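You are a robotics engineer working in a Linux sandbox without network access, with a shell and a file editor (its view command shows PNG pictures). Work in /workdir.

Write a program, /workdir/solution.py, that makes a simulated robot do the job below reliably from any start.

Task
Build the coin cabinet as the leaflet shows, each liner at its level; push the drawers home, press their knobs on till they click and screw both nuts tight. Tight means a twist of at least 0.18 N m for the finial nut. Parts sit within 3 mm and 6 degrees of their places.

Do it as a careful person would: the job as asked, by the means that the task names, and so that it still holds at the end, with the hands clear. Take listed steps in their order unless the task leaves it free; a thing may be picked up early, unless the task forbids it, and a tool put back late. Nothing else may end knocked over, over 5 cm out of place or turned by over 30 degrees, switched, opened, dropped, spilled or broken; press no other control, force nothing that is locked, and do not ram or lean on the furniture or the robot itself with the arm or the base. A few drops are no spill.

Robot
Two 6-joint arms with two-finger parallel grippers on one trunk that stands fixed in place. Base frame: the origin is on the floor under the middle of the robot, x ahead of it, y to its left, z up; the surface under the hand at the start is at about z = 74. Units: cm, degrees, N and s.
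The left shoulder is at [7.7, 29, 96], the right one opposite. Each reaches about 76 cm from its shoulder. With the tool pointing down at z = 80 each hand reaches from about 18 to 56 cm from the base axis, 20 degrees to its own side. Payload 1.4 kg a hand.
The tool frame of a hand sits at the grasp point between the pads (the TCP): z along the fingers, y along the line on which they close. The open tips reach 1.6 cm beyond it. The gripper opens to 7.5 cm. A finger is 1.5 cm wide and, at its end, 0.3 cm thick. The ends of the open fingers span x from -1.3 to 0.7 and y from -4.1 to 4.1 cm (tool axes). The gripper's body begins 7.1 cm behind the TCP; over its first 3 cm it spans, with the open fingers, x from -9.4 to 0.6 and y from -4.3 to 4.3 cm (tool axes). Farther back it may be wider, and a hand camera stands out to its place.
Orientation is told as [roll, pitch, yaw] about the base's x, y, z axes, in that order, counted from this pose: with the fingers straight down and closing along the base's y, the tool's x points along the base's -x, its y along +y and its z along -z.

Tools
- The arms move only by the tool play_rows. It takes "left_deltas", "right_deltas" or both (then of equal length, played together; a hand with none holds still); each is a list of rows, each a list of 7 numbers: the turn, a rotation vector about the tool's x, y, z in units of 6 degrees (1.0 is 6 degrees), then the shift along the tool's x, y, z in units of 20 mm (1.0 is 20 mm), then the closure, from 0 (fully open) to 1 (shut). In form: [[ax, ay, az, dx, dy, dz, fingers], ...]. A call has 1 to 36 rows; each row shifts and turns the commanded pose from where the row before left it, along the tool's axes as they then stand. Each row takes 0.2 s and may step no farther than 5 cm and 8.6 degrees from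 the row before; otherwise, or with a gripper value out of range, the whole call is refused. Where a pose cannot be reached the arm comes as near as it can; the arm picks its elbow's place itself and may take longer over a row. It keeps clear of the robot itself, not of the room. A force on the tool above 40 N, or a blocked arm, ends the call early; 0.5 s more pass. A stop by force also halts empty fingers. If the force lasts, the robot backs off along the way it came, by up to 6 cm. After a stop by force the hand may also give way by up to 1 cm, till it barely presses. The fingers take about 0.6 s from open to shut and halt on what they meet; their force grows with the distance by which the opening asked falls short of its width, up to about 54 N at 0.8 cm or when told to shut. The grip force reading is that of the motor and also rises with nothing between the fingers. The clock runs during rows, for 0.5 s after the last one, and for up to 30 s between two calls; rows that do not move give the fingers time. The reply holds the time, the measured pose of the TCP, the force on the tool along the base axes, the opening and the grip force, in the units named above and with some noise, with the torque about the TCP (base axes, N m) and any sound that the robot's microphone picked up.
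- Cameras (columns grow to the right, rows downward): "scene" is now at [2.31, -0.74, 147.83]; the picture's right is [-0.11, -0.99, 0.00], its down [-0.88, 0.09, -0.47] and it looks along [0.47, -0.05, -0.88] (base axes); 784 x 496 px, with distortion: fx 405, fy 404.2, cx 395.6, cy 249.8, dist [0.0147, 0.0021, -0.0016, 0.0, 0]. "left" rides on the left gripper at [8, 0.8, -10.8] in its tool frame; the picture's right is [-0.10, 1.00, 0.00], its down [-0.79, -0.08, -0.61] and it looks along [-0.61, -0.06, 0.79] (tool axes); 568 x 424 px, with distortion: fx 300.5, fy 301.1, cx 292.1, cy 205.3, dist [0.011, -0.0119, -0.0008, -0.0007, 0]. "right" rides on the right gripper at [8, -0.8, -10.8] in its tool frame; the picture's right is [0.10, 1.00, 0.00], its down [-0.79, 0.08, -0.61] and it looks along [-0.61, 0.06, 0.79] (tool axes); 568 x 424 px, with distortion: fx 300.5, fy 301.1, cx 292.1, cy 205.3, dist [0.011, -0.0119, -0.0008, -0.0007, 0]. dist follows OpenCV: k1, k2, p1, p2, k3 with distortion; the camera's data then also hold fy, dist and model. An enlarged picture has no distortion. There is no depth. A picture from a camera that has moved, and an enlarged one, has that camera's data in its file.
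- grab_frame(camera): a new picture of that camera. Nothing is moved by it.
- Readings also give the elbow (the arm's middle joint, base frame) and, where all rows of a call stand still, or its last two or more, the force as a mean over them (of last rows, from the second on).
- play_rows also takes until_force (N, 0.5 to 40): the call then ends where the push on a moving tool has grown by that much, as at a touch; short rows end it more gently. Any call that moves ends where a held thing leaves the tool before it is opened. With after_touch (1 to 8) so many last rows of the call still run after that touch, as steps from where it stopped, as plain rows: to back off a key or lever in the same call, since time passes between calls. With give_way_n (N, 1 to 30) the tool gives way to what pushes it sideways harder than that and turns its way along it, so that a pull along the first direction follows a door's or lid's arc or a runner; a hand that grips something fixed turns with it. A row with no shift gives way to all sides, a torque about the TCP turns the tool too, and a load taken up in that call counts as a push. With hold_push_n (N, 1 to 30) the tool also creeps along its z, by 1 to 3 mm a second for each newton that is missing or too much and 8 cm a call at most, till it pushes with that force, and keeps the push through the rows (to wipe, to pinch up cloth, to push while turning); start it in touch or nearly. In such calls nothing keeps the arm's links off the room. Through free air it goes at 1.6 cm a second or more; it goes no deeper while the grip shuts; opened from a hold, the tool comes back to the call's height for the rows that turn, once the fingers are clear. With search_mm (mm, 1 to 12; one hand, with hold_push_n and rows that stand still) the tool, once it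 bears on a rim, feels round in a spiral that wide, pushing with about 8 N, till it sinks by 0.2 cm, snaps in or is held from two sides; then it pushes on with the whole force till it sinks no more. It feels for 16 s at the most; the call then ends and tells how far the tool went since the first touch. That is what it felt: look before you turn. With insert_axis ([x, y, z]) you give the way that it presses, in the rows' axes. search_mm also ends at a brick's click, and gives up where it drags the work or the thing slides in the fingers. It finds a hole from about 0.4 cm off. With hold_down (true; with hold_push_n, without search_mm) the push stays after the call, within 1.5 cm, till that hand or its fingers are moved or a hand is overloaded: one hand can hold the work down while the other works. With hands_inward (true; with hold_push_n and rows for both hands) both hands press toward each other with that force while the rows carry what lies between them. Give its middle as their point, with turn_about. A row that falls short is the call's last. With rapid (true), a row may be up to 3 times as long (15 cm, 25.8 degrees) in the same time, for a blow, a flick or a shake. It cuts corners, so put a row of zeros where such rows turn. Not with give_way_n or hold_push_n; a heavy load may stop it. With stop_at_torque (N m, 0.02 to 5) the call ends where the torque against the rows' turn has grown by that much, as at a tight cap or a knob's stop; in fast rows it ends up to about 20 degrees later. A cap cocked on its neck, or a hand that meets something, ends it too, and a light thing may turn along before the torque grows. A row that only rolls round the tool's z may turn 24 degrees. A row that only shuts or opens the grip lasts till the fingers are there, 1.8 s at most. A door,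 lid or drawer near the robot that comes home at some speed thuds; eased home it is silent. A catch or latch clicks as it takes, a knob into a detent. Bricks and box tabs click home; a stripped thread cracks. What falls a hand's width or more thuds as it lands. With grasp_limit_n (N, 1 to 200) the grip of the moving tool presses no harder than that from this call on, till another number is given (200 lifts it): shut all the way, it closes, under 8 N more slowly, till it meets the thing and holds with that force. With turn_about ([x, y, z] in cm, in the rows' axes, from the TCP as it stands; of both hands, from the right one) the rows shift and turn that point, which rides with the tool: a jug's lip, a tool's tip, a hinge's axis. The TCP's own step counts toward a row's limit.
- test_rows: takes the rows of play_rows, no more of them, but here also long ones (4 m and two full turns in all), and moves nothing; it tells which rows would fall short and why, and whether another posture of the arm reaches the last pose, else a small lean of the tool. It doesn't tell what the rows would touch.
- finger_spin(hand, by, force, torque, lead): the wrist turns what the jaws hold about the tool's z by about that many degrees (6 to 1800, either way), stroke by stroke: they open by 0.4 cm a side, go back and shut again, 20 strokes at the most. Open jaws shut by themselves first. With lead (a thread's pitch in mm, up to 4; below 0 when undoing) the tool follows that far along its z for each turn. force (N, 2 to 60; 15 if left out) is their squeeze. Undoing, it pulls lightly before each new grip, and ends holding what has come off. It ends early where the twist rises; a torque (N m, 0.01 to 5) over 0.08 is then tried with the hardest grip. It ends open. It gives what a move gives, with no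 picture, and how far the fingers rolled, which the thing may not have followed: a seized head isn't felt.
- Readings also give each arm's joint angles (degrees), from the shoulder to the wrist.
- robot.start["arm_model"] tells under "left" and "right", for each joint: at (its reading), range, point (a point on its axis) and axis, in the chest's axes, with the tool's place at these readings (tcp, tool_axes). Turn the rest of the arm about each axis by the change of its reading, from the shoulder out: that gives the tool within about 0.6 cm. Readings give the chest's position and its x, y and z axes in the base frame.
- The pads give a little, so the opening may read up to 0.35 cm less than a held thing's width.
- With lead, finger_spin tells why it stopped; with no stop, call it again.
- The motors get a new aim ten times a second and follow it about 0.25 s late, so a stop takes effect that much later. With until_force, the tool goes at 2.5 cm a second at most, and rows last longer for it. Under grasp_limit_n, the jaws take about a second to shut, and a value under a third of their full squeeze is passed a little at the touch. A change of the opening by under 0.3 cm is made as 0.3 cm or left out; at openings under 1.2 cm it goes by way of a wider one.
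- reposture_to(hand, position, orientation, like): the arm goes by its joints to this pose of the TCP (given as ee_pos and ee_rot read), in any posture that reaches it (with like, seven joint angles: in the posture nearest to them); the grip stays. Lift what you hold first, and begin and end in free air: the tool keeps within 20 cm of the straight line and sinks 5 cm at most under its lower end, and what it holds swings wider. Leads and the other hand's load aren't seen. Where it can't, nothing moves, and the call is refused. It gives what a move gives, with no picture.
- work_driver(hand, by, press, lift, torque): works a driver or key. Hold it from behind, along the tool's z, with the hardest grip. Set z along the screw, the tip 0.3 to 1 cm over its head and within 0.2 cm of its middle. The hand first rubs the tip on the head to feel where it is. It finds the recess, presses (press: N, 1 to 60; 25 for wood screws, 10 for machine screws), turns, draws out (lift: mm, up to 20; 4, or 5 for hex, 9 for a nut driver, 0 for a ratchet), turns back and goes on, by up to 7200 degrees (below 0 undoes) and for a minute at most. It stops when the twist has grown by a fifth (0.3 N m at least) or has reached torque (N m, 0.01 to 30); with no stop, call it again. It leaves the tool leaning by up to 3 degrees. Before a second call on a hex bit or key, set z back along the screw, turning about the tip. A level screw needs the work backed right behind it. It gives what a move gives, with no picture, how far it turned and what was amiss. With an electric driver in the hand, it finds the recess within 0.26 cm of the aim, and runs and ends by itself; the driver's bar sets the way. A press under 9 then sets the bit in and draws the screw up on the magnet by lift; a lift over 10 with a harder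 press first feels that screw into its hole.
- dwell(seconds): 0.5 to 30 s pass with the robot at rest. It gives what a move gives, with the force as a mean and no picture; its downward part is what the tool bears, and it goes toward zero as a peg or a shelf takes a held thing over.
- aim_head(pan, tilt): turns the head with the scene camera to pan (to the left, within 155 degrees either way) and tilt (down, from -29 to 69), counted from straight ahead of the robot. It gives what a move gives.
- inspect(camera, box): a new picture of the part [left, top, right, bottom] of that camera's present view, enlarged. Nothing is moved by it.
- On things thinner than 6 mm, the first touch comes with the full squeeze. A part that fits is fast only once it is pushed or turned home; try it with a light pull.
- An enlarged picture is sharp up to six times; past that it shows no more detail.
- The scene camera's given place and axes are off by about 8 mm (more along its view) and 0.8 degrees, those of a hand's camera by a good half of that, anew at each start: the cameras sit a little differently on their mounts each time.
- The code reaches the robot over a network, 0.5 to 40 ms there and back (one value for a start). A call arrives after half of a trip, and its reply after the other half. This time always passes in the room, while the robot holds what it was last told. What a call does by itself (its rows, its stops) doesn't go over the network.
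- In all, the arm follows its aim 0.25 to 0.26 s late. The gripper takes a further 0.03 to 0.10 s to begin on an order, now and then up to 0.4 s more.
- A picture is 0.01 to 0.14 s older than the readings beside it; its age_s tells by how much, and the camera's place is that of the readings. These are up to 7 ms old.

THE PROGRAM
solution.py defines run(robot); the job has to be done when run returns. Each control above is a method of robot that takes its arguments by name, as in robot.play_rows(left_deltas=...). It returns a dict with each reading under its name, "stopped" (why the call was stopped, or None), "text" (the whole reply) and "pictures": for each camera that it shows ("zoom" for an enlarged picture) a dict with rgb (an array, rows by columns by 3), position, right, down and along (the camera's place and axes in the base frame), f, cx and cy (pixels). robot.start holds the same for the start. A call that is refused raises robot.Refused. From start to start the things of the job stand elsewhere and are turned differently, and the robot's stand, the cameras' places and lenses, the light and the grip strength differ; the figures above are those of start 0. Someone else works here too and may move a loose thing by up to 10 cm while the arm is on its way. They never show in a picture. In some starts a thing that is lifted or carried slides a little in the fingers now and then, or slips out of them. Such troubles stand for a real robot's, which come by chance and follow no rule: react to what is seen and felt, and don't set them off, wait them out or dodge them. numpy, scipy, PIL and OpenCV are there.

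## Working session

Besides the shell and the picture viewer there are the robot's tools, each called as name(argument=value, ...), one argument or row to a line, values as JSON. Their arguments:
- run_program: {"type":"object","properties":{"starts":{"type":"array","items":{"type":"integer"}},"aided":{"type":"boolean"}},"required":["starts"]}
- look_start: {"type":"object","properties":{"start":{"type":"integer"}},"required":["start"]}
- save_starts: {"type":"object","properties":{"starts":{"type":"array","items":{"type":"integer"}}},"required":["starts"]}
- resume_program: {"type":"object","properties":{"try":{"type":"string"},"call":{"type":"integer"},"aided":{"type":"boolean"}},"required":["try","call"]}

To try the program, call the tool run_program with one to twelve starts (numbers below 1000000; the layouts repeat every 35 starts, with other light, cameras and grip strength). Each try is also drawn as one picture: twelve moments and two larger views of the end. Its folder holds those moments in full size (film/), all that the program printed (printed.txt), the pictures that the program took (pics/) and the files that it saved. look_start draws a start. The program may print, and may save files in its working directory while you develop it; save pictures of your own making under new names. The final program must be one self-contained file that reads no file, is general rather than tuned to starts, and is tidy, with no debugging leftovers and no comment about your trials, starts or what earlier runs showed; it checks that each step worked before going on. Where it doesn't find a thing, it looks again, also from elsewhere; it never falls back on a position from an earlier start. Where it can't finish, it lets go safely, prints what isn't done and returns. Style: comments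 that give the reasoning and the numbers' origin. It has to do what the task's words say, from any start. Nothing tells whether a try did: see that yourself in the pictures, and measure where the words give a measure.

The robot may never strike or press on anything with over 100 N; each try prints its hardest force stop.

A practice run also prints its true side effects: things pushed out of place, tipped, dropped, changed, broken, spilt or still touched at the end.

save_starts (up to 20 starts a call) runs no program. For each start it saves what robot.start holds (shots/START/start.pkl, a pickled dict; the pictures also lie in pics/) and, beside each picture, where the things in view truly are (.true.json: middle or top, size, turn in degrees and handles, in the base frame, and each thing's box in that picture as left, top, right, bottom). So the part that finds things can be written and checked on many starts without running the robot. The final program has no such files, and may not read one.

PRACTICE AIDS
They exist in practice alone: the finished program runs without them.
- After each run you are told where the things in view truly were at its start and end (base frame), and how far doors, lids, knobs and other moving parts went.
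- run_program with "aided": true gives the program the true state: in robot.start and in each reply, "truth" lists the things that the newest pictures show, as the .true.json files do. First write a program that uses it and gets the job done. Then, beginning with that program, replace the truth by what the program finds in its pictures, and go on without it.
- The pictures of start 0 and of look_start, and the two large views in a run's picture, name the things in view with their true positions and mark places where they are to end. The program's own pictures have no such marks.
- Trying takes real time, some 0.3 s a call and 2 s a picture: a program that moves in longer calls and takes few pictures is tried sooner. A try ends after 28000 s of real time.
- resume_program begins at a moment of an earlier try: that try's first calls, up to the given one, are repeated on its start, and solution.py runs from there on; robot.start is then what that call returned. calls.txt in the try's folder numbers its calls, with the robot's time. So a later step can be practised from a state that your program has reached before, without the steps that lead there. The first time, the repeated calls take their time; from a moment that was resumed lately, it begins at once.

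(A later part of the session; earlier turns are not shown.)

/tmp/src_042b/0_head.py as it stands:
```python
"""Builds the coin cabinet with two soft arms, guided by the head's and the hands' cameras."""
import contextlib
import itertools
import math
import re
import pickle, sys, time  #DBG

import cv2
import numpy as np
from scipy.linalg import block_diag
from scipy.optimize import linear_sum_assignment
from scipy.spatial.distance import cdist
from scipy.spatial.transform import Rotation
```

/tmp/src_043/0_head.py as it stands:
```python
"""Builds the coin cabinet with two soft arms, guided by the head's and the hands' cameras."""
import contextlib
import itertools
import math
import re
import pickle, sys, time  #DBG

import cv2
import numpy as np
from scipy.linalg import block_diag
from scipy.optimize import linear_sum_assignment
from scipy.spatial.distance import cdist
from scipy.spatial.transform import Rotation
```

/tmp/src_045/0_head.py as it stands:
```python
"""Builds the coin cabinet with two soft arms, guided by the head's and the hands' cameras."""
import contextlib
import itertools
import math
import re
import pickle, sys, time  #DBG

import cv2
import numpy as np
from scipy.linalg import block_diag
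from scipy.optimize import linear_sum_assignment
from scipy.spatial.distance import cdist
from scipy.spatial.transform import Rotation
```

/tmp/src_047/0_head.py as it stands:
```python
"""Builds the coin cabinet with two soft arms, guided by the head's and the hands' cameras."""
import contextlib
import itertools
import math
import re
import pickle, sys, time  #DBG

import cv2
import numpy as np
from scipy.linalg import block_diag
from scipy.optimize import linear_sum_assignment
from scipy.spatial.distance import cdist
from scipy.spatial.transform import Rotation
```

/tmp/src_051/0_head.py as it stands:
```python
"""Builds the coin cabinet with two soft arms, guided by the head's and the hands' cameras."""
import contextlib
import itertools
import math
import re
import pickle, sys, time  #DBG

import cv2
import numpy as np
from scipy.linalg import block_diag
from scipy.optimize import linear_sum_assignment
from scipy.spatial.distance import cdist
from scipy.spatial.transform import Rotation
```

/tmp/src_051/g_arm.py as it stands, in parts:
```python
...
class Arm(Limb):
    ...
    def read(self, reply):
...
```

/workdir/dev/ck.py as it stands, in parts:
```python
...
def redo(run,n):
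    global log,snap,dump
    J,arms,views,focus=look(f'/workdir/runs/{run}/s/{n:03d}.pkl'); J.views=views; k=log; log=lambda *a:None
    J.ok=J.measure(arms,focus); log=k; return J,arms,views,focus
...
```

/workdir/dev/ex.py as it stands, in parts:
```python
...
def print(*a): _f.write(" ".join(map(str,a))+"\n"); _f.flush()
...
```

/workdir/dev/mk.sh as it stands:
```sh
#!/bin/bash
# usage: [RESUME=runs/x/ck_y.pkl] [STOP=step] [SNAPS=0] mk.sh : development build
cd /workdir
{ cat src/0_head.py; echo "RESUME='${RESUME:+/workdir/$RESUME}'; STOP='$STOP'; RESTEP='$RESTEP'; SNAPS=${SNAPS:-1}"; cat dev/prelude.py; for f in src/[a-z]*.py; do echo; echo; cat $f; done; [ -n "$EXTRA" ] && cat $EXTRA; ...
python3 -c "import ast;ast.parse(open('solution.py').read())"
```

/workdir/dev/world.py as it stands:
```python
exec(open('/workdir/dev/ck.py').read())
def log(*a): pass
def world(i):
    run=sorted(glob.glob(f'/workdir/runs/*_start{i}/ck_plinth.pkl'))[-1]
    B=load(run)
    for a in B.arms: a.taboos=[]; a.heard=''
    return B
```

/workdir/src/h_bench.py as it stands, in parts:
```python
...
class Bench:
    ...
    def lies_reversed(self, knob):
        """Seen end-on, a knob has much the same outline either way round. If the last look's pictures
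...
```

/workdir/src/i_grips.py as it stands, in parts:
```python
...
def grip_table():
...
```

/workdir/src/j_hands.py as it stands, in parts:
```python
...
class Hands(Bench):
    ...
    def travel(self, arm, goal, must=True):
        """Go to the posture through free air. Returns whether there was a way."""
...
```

```bash
cd /workdir; cat > /tmp/t.py <<'E'
exec(open('dev/ck.py').read())
for run,n in (('051_start53',102),('051_start53',106),('051_start47',112)):
    J,arms,views,focus=redo(run,n); p=[p for p in focus if p.kind=='knob'][0]
    print(n,J.ok,J.lies_reversed(p),p.T[:3,2])
E
python3 /tmp/t.py; dev/mk.sh; cat dev/dry.sh; W=220 dev/l 051_start45 385 440
```

```text
  reversed? [57.0, -261.99999999999994]
102 True False [ 0.04 -0.72 -0.69]
  reversed? [-29.000000000000018, 63.999999999999936]
106 True True [ 0.01 -1.   -0.  ]
  reversed? [-6.999999999999975, -0.9999999999999765]
112 True False [-0.47  0.88  0.  ]
#!/bin/bash
cd /workdir; a=(); b=(); for i in "$@"; do if ((i%2)); then a+=($i); else b+=($i); fi; done
export OMP_NUM_THREADS=1 OPENBLAS_NUM_THREADS=1
python3 dev/b1.py ${a[@]} > v/o1.txt 2>&1 & python3 dev/b1.py ${b[@]} > v/o2.txt 2>&1; wait; cat v/o1.txt v/o2.txt | sort -n | grep -v "^ " | tail -40
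386  look #37 c403 True [0.83, 0.84, 0.85] right [ 0.08 -0.15 -0.01 -0.1 0.29 -0.46] 
388  at grip, miss [ 0.05 -0.02 -0.01 0.28 -0.15 0.07] opening 2.30
390  carried [-0.58 -0.2 0.09 -1.84 2.97 -1.13] [ 0.21 -0.03 -0. 0.01 1.39 -0.08] [0.5, 0.5]
391  look #38 c419 True [0.81, 0.62, 0.84] left [ 0.01 0.04 -0.1 -0.03 0.06 0.03] right [-0.06 -0. -0.03 -0.07 0.12 0.04] 
393 cabinet 0.8879403861561651 4.660401728352659
394 === CHECKPOINT liner 1 call 419 real 670 t 528.8
395 TAKE green liner right score -0.9 tcp [0. 0.62 2.49] z [ 0. -0.71 -0.71] x [ 0. 0.71 -0.71] to (array([32.3 , 31.31, 75.34]), 177)
398  look #39 c424 True [0.91] right [ 0.07 -0.06 -0.07 -0.59 -0.04 -0.07] 
400  at grip, miss [ 0.03 0.06 0.04 0.18 0.26 -0.09] opening 2.22
402 PUT green liner right [32.3 31.31 75.34] 0
404  watch left from [-2.9 18.68 22.19] sine 0.90 [(0.76), (0.56)]
405       REPLY play_rows None {'left hand out of reach, approached as far as the arm can': 'row 11 (row 11: the arm would meet the other arm; short by 1.7 cm and 5.0 degrees)'}
406 TROUBLE liner 1 the left arm fell short in row 11 (row 11: the arm would meet the other arm; short by 1.7 cm and 5.0 degrees) 
425 PUT green liner right [32.21 31.12 75.38] 0
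427  watch left from [-2.9 18.68 22.19] sine 0.89 [(0.72), (0.42)]
428       REPLY play_rows None {'left hand out of reach, approached as far as the arm can': 'row 11 (row 11: the arm would meet the other arm; short by 1.5 cm and 5.0 degrees)'}
429 TROUBLE liner 1 the left arm fell short in row 11 (row 11: the arm would meet the other arm; short by 1.5 cm and 5.0 degrees) 
430 PUT green liner right [27.35 9.88 74. ] 0
432  look #40 c461 True [0.9] right [ 0.09 -0.05 -0.03 -0.06 -0.11 -0.36] 
434   line up: miss 0.49 [-0.11 -0.07 0.43 -0.22 -0.24 -0.06]
```

```bash
cd /workdir; sed -n 1,199p src/f_plan.py; grep -h "would meet" runs/04[357]_start*/dbg.txt runs/051_start*/dbg.txt | grep TROUBLE | cut -c1-170
```

```text
# ---------------------------------------------------------------------------
# Keeping clear: the arm is a cloud of balls (x, y, z, radius), the room a set of boxes.
# The hand's sizes come from the data sheet and from its outline in the head's camera.
# ---------------------------------------------------------------------------
FULL_OPENING, FINGERTIP = 7.5, 1.6
# A finger is a wedge with a flat inner face. Per z of the tool: x from, x to, thickness.
FINGER = np.array([(-6.5, -9.4, 1.0, 2.7), (-5, -9.2, 0.9, 2.4), (-4, -6.2, 0.85, 2.0), (-3, -4.6, 0.8, 1.5),
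                   (-1.5, -3.2, 0.72, 0.9), (0, -2.1, 0.68, 0.55), (FINGERTIP, -0.8, 0.65, 0.3)])
TRAVEL_MARGIN = 1.3     # cm; the soft arm trails its path by up to a centimetre
JOINT_REACH = np.array([0.75, 0.75, 0.65, 0.4, 0.3, 0.2])    # cm that a degree of each joint moves the hand


def finger_balls():
    balls = []
    for z in 1.45 - np.cumsum(np.r_[0, np.linspace(0.3, 0.8, 14)]):
        lo, hi, thickness = (np.interp(z, FINGER[:, 0], FINGER[:, k]) for k in (1, 2, 3))
        r = thickness / 2
        balls += [(x, r, z, r) for x in spaced(lo + r, hi - r, max(0.5, 1.5 * r))]
        if r > 0.4:
            balls += [(x, thickness - 0.2, z, 0.2) for x in (lo + 0.2, hi - 0.2)]
    return np.array(balls)


def palm_balls():
    rail = [(x, y, -7.5, 1.25) for x in spaced(-8.5, 0.2, 1.5) for y in spaced(-3.6, 3.6, 1.5)]
    motor = [(-4.4, 0, z, 3.1) for z in (-10.5, -12.5, -14.5)] + [(-8.2, y, -9.6, 1.7) for y in both(0.7)]
    camera = [(x, 0, -12.3, 1.9) for x in (0, 2.2, 4.4, 6.6)] + [(9.0, y, -12.1, 2.1) for y in both(0.8)]
    return np.array(rail + motor + camera)


FINGER_BALLS, PALM_BALLS = finger_balls(), palm_balls()
# The links' balls as weights on the skeleton's points, and their radii with a margin.
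LINK_WEIGHTS = np.vstack([np.linspace(a, b, n + 1)[1:] for a, b, n in zip(np.eye(5), np.eye(5)[1:], (6, 7, 2, 1))])
LINK_RADII = np.repeat([5.0, 4.8, 4.2, 4.0], (6, 7, 2, 1))
# The robot's own parts: the plate that carries the arms, the head's mast and the arms' feet. The robot cuts
# a move short where these balls round the hand would meet them; the sizes are those that test_rows tells.
PLATE, MAST = ((-25, 16.5), both(43.6), (79, 86.5)), ((-10, 9), both(9), (60, 155))
TRUNK = Body('trunk', slab(*PLATE))
for spans in (MAST, ((-1, 13), (23, 37), (86, 103)), ((-1, 13), (-37, -23), (86, 103))):
    TRUNK.shape.solid(*spans)
GUARD_BALLS = np.array([(x, k * y, z, r) for k in both(1) for x, y, z, r in (
    (0, 3.6, 1.8, 1.2), (-1.1, 3.4, -2, 2.6), (-0.6, 5.1, -5.5, 2.2), (-7.2, 4.1, -6.6, 3.2), (-4.5, 0, -11.8, 2.8), (8.4, 0, -12, 2.1))])


def hand_balls(opening):
    finger = FINGER_BALLS + (0, opening / 2, 0, 0)
    return np.vstack([finger, finger * (1, -1, 1, 1), PALM_BALLS])


def skin(body, frame):
    """Points on the faces of the body's boxes, as balls in the given frame."""
    points = []
    for lo, hi in zip(body.shape.lo, body.shape.hi):
        grid = np.stack(np.meshgrid(*[spaced(a, b, 1.2) for a, b in zip(lo, hi)]), -1).reshape(-1, 3)
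        points.append(grid[((grid == lo) | (grid == hi)).any(1)])
    points = at(inv(frame) @ body.world, np.vstack(points))
    return np.c_[points, np.zeros(len(points))]


def placed(balls, T):
    """The balls' centres at each of the poses, as (poses, balls, 3)."""
    return balls[:, :3] @ np.swapaxes(T[:, :3, :3], 1, 2) + T[:, None, :3, 3]


def clearance(centres, radii, bodies, cap=TRAVEL_MARGIN):
    """For each set of centres, the least gap between its balls and the bodies, up to cap."""
    points, radius = centres.reshape(-1, 3), np.tile(radii, len(centres))
    low, high = np.ascontiguousarray(points.T) - radius - cap, np.ascontiguousarray(points.T) + radius + cap
    lowest, highest = low.min(1), high.max(1)
    gaps = np.full(len(points), cap)
    for body in bodies:
        T = body.world
        box = at(T, body.shape.corners)
        lo, hi = box.min(0), box.max(0)
        if np.all(lowest < hi) and np.all(highest > lo):
            near = np.flatnonzero(np.all(low < hi[:, None], 0) & np.all(high > lo[:, None], 0))
            if len(near):
                distance = box_distance(at(inv(T), points[near]), body.shape.lo, body.shape.hi).min(1)
                gaps[near] = np.minimum(gaps[near], distance - radius[near])
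    return gaps.reshape(centres.shape[:2]).min(1)


class Limb:
    """An arm's geometry, with what the cameras have shown about the errors of its readings.

    The errors are a twist of the arm's base (cm, radians), a fixed offset of each joint and a
    second offset of each that changes as the arm moves (degrees). Postures are readings.
    """
    DRIFT = np.array([0.08, 0.12, 0.12, 0.35, 0.35, 0.35])

    def __init__(self, side):
        self.side, self.base = side, np.array([6.0, 30.0 * side, 96.0])
        self.errors = np.zeros(18)
        self.doubt = block_diag(spread((1.2, 1.2, 0.6), 0.8), np.diag(np.r_[[0.5] * 3, [2.5] * 3, self.DRIFT] ** 2))
        self.q, self.opening, self.other = np.zeros(6), FULL_OPENING, None
        # After mishaps: how much more room the trunk is given (cm), and the postures in which they came about.
        self.shyness, self.taboos = 0.0, []

    def mounting(self, errors):
        return nudged(pose(self.base), errors[:6]) @ pose(-self.base)

    def forward(self, q, errors=None):
        """The skeleton's points and the tool's pose as they truly are at the readings q."""
        errors = self.errors if errors is None else errors
        joints, T = skeleton(q + errors[6:12] + errors[12:], self.base)
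        return at(self.mounting(errors), joints), self.mounting(errors) @ T

    def backward(self, T):
        return posture(inv(self.mounting(self.errors)) @ T, self.base, self.errors[6:12] + self.errors[12:])

    def balls(self):
        """The whole arm where it is now, without the small balls of the fingers' upper corners."""
        joints, T = self.forward(self.q)
        hand = hand_balls(self.opening)
        hand = hand[hand[:, 3] != 0.2]
        return np.vstack([at(T, hand[:, :3]), LINK_WEIGHTS @ joints]), np.r_[hand[:, 3], LINK_RADII]

    def room(self, q, bodies, opening, cargo=None, wary=True):
        """The clearance at each posture from the bodies and, if wary, from the other arm."""
        joints, T = self.forward(q)
        hand = hand_balls(opening) if cargo is None else np.vstack([hand_balls(opening), cargo])
        centres, radii = np.hstack([placed(hand, T), LINK_WEIGHTS @ joints]), np.r_[hand[:, 3], LINK_RADII]
        # The wrist is bulkier sideways than its balls, which matters only beside the wall.
        room = np.min([clearance(centres, radii, bodies), clearance(placed(GUARD_BALLS, T), GUARD_BALLS[:, 3] + self.shyness, [TRUNK]),
                       clearance(LINK_WEIGHTS @ joints, LINK_RADII + 2.5, [b for b in bodies if b.name == 'wall'])], 0)
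        if wary:
            theirs, sizes = self.other.balls()
            reach = radii + sizes.max() + TRAVEL_MARGIN
            i, j = np.nonzero(np.all((centres > theirs.min(0) - reach[:, None]) & (centres < theirs.max(0) + reach[:, None]), 2))
            if len(i):
                np.minimum.at(room, i, (cdist(centres[i, j], theirs) - sizes).min(1) - radii[j] - 0.7)
        return room

    def unlucky(self, q):
        """How much each posture is like those in which the present step has failed, 1 for each that it equals."""
        return sum(np.exp(-np.sum(((q - taboo) / (10, 10, 10, 20, 20, 20)) ** 2, -1)) for taboo in self.taboos) + 0 * q[..., 0]

    def route(self, goal, bodies, opening, cargo=None, upright=None):
        """Postures that lead from here to the goal through free air, or None.

        upright is a direction in the tool's frame that has to stay within 25 degrees of straight up.
        """
        ends = np.array([self.q, goal])
        end_places, end_room = self.forward(ends)[1][:, :3, 3], self.room(ends, bodies, opening, cargo)

        def free(q):
            T = self.forward(q)[1]
            # The full margin is asked for only away from the two ends, which may be tight.
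            need = np.minimum((end_room + slope * cdist(T[:, :3, 3], end_places)).min(1), margin) - 0.05
            level = upright is None or (T[:, 2, :3] @ upright > math.cos(math.radians(25)))
            return (self.room(q, bodies, opening, cargo) >= need) & level

        def advance(a, b):
            """The farthest posture on the way from a to b that can be come to, and whether it is b."""
            q = spaced(a * JOINT_REACH, b * JOINT_REACH, 0.8) / JOINT_REACH
            for i in range(1, len(q), 12):
                good = free(q[i:i + 12])
                if not good.all():
                    return q[max(0, i + good.argmin() - 3)], False
            return b, True

        def grow(tree, target):
            """A tree is a list of ways from its root; the one that ends nearest to the target is carried on."""
            way = tree[cdist([target * JOINT_REACH], [w[-1] * JOINT_REACH for w in tree]).argmin()]
            end, arrived = advance(way[-1], target)
            if np.abs(end - way[-1]).max() > 0.1:
                tree += [way + [(way[-1] + end) / 2], way + [(way[-1] + end) / 2, end]]
                way = tree[-1]
            return way, arrived

        def sample(scatter):
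            """A posture near the straight way, with the hand drawn back and raised."""
            while True:
                q = ends[0] + np.clip(rng.uniform(-0.3, 1.3), 0, 1) * (ends[1] - ends[0]) + scatter * rng.normal(size=6)
                T = self.forward(q)[1]
                if upright is not None:
                    T[:3, :3] = shortest_turn(T[:3, :3] @ upright, EZ) @ T[:3, :3]
                inward = unit((self.base - T[:3, 3]) * (1, 1, 0))
                q, slack = self.backward(shifted(T, rng.random(3) ** 2 @ [22 * EZ, -10 * T[:3, 2], 15 * inward]))
                if slack > 2 or rng.random() < 0.02:
                    return np.clip(q, JOINT_LOW + 2, JOINT_HIGH - 2)

        slope, margin = 0.2, TRAVEL_MARGIN
        if advance(*ends)[1]:
            return ends
        # Two trees grow from the ends, by turns toward a random posture and toward each other.
        rng, trees = np.random.default_rng(0), [[[q]] for q in ends]
        for i in range(600):
            if i == 80:
                slope, margin = 0.05, 0.7 * TRAVEL_MARGIN
            mine = grow(trees[i % 2], sample(min(i / 6, 25)))[0]
            theirs, met = grow(trees[1 - i % 2], mine[-1])
            if met:
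                rest, way = (mine + theirs[::-1])[::1 - 2 * (i % 2)], [ends[0]]
                while len(rest) > 1:
                    rest = rest[next(k for k in range(len(rest) - 1, 0, -1) if k == 1 or advance(rest[0], rest[k])[1]):]
                    way.append(rest[0])
                return np.array(way)
        return None
TROUBLE plinth the right arm fell short in row 2 (row 2: the arm would meet the other arm; short by 0.5 cm and 0.0 degrees) 
TROUBLE plinth the left arm fell short in row 2 (row 2: the arm would meet the other arm; short by 0.3 cm and 0.0 degrees) 
TROUBLE plinth the right arm fell short in row 18 (row 18: the arm would meet the other arm; short by 0.6 cm and 1.0 degrees) 
TROUBLE plinth the right arm fell short in row 18 (row 18: the arm would meet the other arm; short by 3.2 cm and 3.0 degrees) 
TROUBLE plinth the right arm fell short in row 19 (row 19: the arm would meet the other arm; short by 1.9 cm and 2.0 degrees) 
TROUBLE knob 2 the right arm fell short in row 2 (row 2: the arm would meet the robot's body; short by 0.7 cm and 0.0 degrees) 
TROUBLE liner 1 the left arm fell short in row 11 (row 11: the arm would meet the other arm; short by 1.7 cm and 5.0 degrees) 
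TROUBLE liner 1 the left arm fell short in row 11 (row 11: the arm would meet the other arm; short by 1.5 cm and 5.0 degrees) 
TROUBLE drawer 3 the right arm fell short in row 4 (row 4: the arm would meet the other arm; short by 3.1 cm and 1.0 degrees) 
```

```bash
cd /workdir; dev/pa <<'E'
@@ j_
<<<<
            if self.travel(arm, q[k], must=False):
                return True
        return False

    def nose
====
            try:
                if self.travel(arm, q[k], must=False):
                    return True
            except Trouble:
                arm.taboos.append(q[k])
                raise
        return False

    def nose
>>>>
E
dev/mk.sh; time dev/dry.sh 1 2 10 17 2>&1 | cut -c1-250
```

```text
AttributeError: 'Job' object has no attribute 'link'
AttributeError: 'Job' object has no attribute 'link'
Traceback (most recent call last):
Traceback (most recent call last):
real	0m12.768s
user	0m20.417s
sys	0m0.743s
```

```bash
cd /workdir; cat v/o1.txt | tail; cat dev/b1.py
```

```text
  File "/workdir/src/k_job.py", line 438, in <lambda>
    steps += [(f'knob {i + 1}', lambda i=i: self.fit_knob(i), True) for i in range(4)]
                                            ~~~~~~~~~~~~~^^^
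  File "/workdir/src/k_job.py", line 255, in fit_knob
    if not self.clicked() and self.knobs[i].parent is None:
           ~~~~~~~~~~~~^^
  File "/workdir/src/j_hands.py", line 79, in clicked
    return 'snap' in self.link.heard
                     ^^^^^^^^^
AttributeError: 'Job' object has no attribute 'link'
# dry planning of the whole job
exec(open('/workdir/dev/world.py').read())
G=grip_table()
def dry(B):
    B.grips=G; out=[]
    B.drawers.sort(key=lambda d:(round(at(inv(B.between),d.T[:3,3])[0]/8),d.T[1,3]))
    def routes(p,m):
        a=m.arm; keep=p.T; r=''
        def tr(T):
            q=a.backward(T)[0]; cargo=up=None
            if a.held: cargo=skin(p,a.tool.T); up=p.T[:3,2] if p.kind=='drawer' else None
            w=a.route(q,B.obstacles(a.tool),m.grip.width+.8,cargo,up); put(T); return '!' if w is None else "'"*max(0,len(w)-4)
        def put(T): a.q=a.backward(T)[0]; a.tool.T=a.forward(a.q)[1]
        S=m.start.T@m.grip.T; E=m.end.T@m.grip.T
        r+=tr(drawn_back(S,m.grip.back)).replace('!','?'); put(shifted(S,m.start.out+.3*EZ)); p.parent=a.tool; p.T=inv(m.grip.T); a.held=p
        r+=tr(shifted(E,m.end.out*(1+.3/np.linalg.norm(m.end.out)))); a.held=p.parent=None; p.T=m.end.T; put(drawn_back(E,m.grip.back+.3))
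        r+=tr(a.forward(PARK*(a.side,1,1,1,1,1))[1]).replace('!','%'); p.T=keep
        return r
    def draw(tray,panel):
        d=panel.T[0,3]-PANEL_X
        if d<1.5: return
        try: best_grip(B.arms,[Stop(panel.T,-EX*(d+1))],hooks(panel.kind),B.obstacles(panel))
        except Trouble: out.append('NO HOOK')
        with B.loaded(tray): tray.T=shifted(tray.T,-EX*d)
    def back(tray):
        d=apart(tray.T,B.homes[tray])[0]
        with B.loaded(tray): tray.T=B.homes[tray]
        point = (14.38, 0, 2.3) if tray.kind == 'left tray' else (14.3, -5.6, 1.4)
        try: d>1.5 and best_grip(B.arms,[Stop(tray.T@pose(point)@pose((-.4,0,0)),-EX*(d+1))],pokes(),B.obstacles())
        except Trouble: out.append('NO POKE')
    def place(p,T,host): p.parent=None; p.T=T; p.attach(host)
    def go(p,seat,host,*a):
        r=p.name[:1].upper()+':'
        for _ in range(3):
            ends=seat.stops(p.kind); m=B.plan(p,ends,lambda:B.spots(p)) if p.found else None
            if m is None: r+='NONE'; break
            r+=f'{m.arm.name[0]}{-m.score:.1f}'+routes(p,m)
            if m.end in ends: break
            p.T=m.end.T; r+='>'
        out.append(r); p.found=True; place(p,shifted(seat.where(),-seat.sink*EZ),host)
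    def aside(p,spots):
        m=B.plan(p,spots,list); out.append('aside '+(f'{m.arm.name[0]}{-m.score:.1f}' if m else 'NONE'))
        if m: p.T=m.end.T
    def push(body,point,seat,*a):
        try: best_grip(B.arms,[Stop(seat.pose(.4,pose(point)),seat.outward()*5)],pokes(),B.obstacles())
        except Trouble: out.append('NO PUSH')
    B.fit_part=go; B.draw_near=draw; B.put_back=back; B.set_aside=aside
    B.push_home=lambda d,z,click=False: push(d,(-KNOB_LENGTH*click,0,KNOB_HOLE),Seat(B.between_sides(DRAWER_FRONT,z),out=-EX))
    def carry(goal,h):
        for arm in B.arms:
            grips=[Grip(pose(R=rot(EZ,-arm.side*hd)@rot(EY,90+dip)),.5,0,3.3) for hd in range(10,81,10) for dip in (15,30,45)]
            try: best_grip([arm],[Stop(pose(at(T,(0,arm.side*ROD_Y,h))),3.5*EZ) for T in (B.plinth.T,goal)],grips,B.obstacles(B.plinth))
            except Trouble: out.append('NO CARRY')
        B.plinth.T=goal
    B.carry_plinth=carry; B.park=lambda a:None
    B.screw_tight=lambda n: out.append('span%d'%B.longest_stroke(n)[0]); B.check_drawers=lambda:None
    B.clear(Body('site', slab(both(7.3), both(9.2), (0, 15)), B.site())); B.plinth.T=B.site()
    for n,s,_ in B.steps()[2:]:
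        try: s()
        except Trouble as e: out.append('TROUBLE '+str(e))
    if not any(n=='top' for n,s,_ in B.steps()):
        go(B.top,Seat(B.in_cabinet(pose((0,0,TOP_FOOT))),{},(2.5,)),B.plinth)
        draw(B.trays['right tray'],B.board)
        for n,y in zip(B.nuts,both(ROD_Y)): go(n,Seat(B.in_cabinet(pose((0,y,TOP_FOOT+1.17))),{},(1.4,)),B.plinth)
        go(B.board,Seat(B.in_cabinet(pose((4.78,0,TOP_FOOT+0.3))),{},(0.9,)),B.plinth); back(B.trays['right tray'])
    return ' '.join(out)
import sys
for i in map(int,sys.argv[1:]):
    t=time.time(); B=world(i); print(i,B.between[:2,3].round(),dry(B),'%.0fs'%(time.time()-t),flush=True)
```

```bash
cd /workdir; sed -i 's/    B.grips=G; out=\[\]/    B.grips=G; out=[]; B.clicked=lambda:False/' dev/b1.py; time dev/dry.sh 1 2 10 17 2>&1 | cut -c1-330; cat > /tmp/t.py <<'E'
exec(open('dev/ck.py').read())
G=grip_table()['drawer']
import collections
print(collections.Counter((round(g.width,2)) for g in G))
E
python3 /tmp/t.py
```

```text
The knob 1 is pressed on as far as it goes, but no click was heard.
The knob 1 is pressed on as far as it goes, but no click was heard.
The knob 1 is pressed on as far as it goes, but no click was heard.
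The knob 1 is pressed on as far as it goes, but no click was heard.
The knob 2 is pressed on as far as it goes, but no click was heard.
The knob 2 is pressed on as far as it goes, but no click was heard.
The knob 2 is pressed on as far as it goes, but no click was heard.
The knob 2 is pressed on as far as it goes, but no click was heard.
The knob 3 is pressed on as far as it goes, but no click was heard.
The knob 3 is pressed on as far as it goes, but no click was heard.
The knob 3 is pressed on as far as it goes, but no click was heard.
The knob 3 is pressed on as far as it goes, but no click was heard.
The knob 4 is pressed on as far as it goes, but no click was heard.
The knob 4 is pressed on as far as it goes, but no click was heard.
The knob 4 is pressed on as far as it goes, but no click was heard.
The knob 4 is pressed on as far as it goes, but no click was heard.
1 [49. -1.] L:l0.5 R:r0.3 B:l0.9 G:r0.4'' D:l0.9 R:r3.7>l0.1 D:l0.5 B:r3.8>l0.2 D:l0.3 O:r3.8>l0.1 D:l0.4 K:r0.5' K:r0.6 K:r2.1 K:r2.6 T:r0.2 N:r0.5 span234 N:r0.5 span150 B:r0.6 24s
2 [34. 14.] L:l2.3 R:l0.2' B:l0.3' G:l0.1 D:l4.5>l1.1 R:l0.2' D:l0.5 B:l0.2 D:l0.5 aside l1.1 O:r4.7>l0.2 D:l0.3 K:l2.0 K:r0.7 K:r0.7 K:r1.1 T:l0.2 N:r0.5 span234 N:l0.5 span234 B:r0.8 23s
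10 [44.  9.] aside r0.7 L:l1.8 R:l0.4' B:l0.4 G:r0.7 D:l1.0 R:r3.4>l0.1 D:l1.8 B:l3.1 D:l0.3 O:l0.3 D:l0.3 K:r0.6'' K:r1.2 K:r2.0' K:r2.2 T:r0.2 N:r0.3 span156 N:r6.1>l0.4 span216 B:r0.6 26s
17 [39. -1.] L:l0.6 R:r0.3 B:l0.5 G:r0.2 D:l5.3>l0.9 R:l0.2 D:l5.1>l1.1 B:r3.4>l0.1 D:l0.3 O:l1.6' D:l0.4 K:r0.5 K:r0.5 K:r2.5 K:r2.3 T:r0.1 N:r0.5 span234 N:r0.5 span162 B:r1.6 18s
Counter({0.79: 76, 0.51: 46, 0.48: 12})
real	0m49.778s
user	1m29.298s
sys	0m2.180s
```

```bash
cd /workdir; dev/mk.sh; rm -rf /tmp/src_052; cp -r src /tmp/src_052; df -h /workdir | tail -1; du -sh runs
```

```text
/dev/vda        252G   23G   59G  29% /
21G	runs
```

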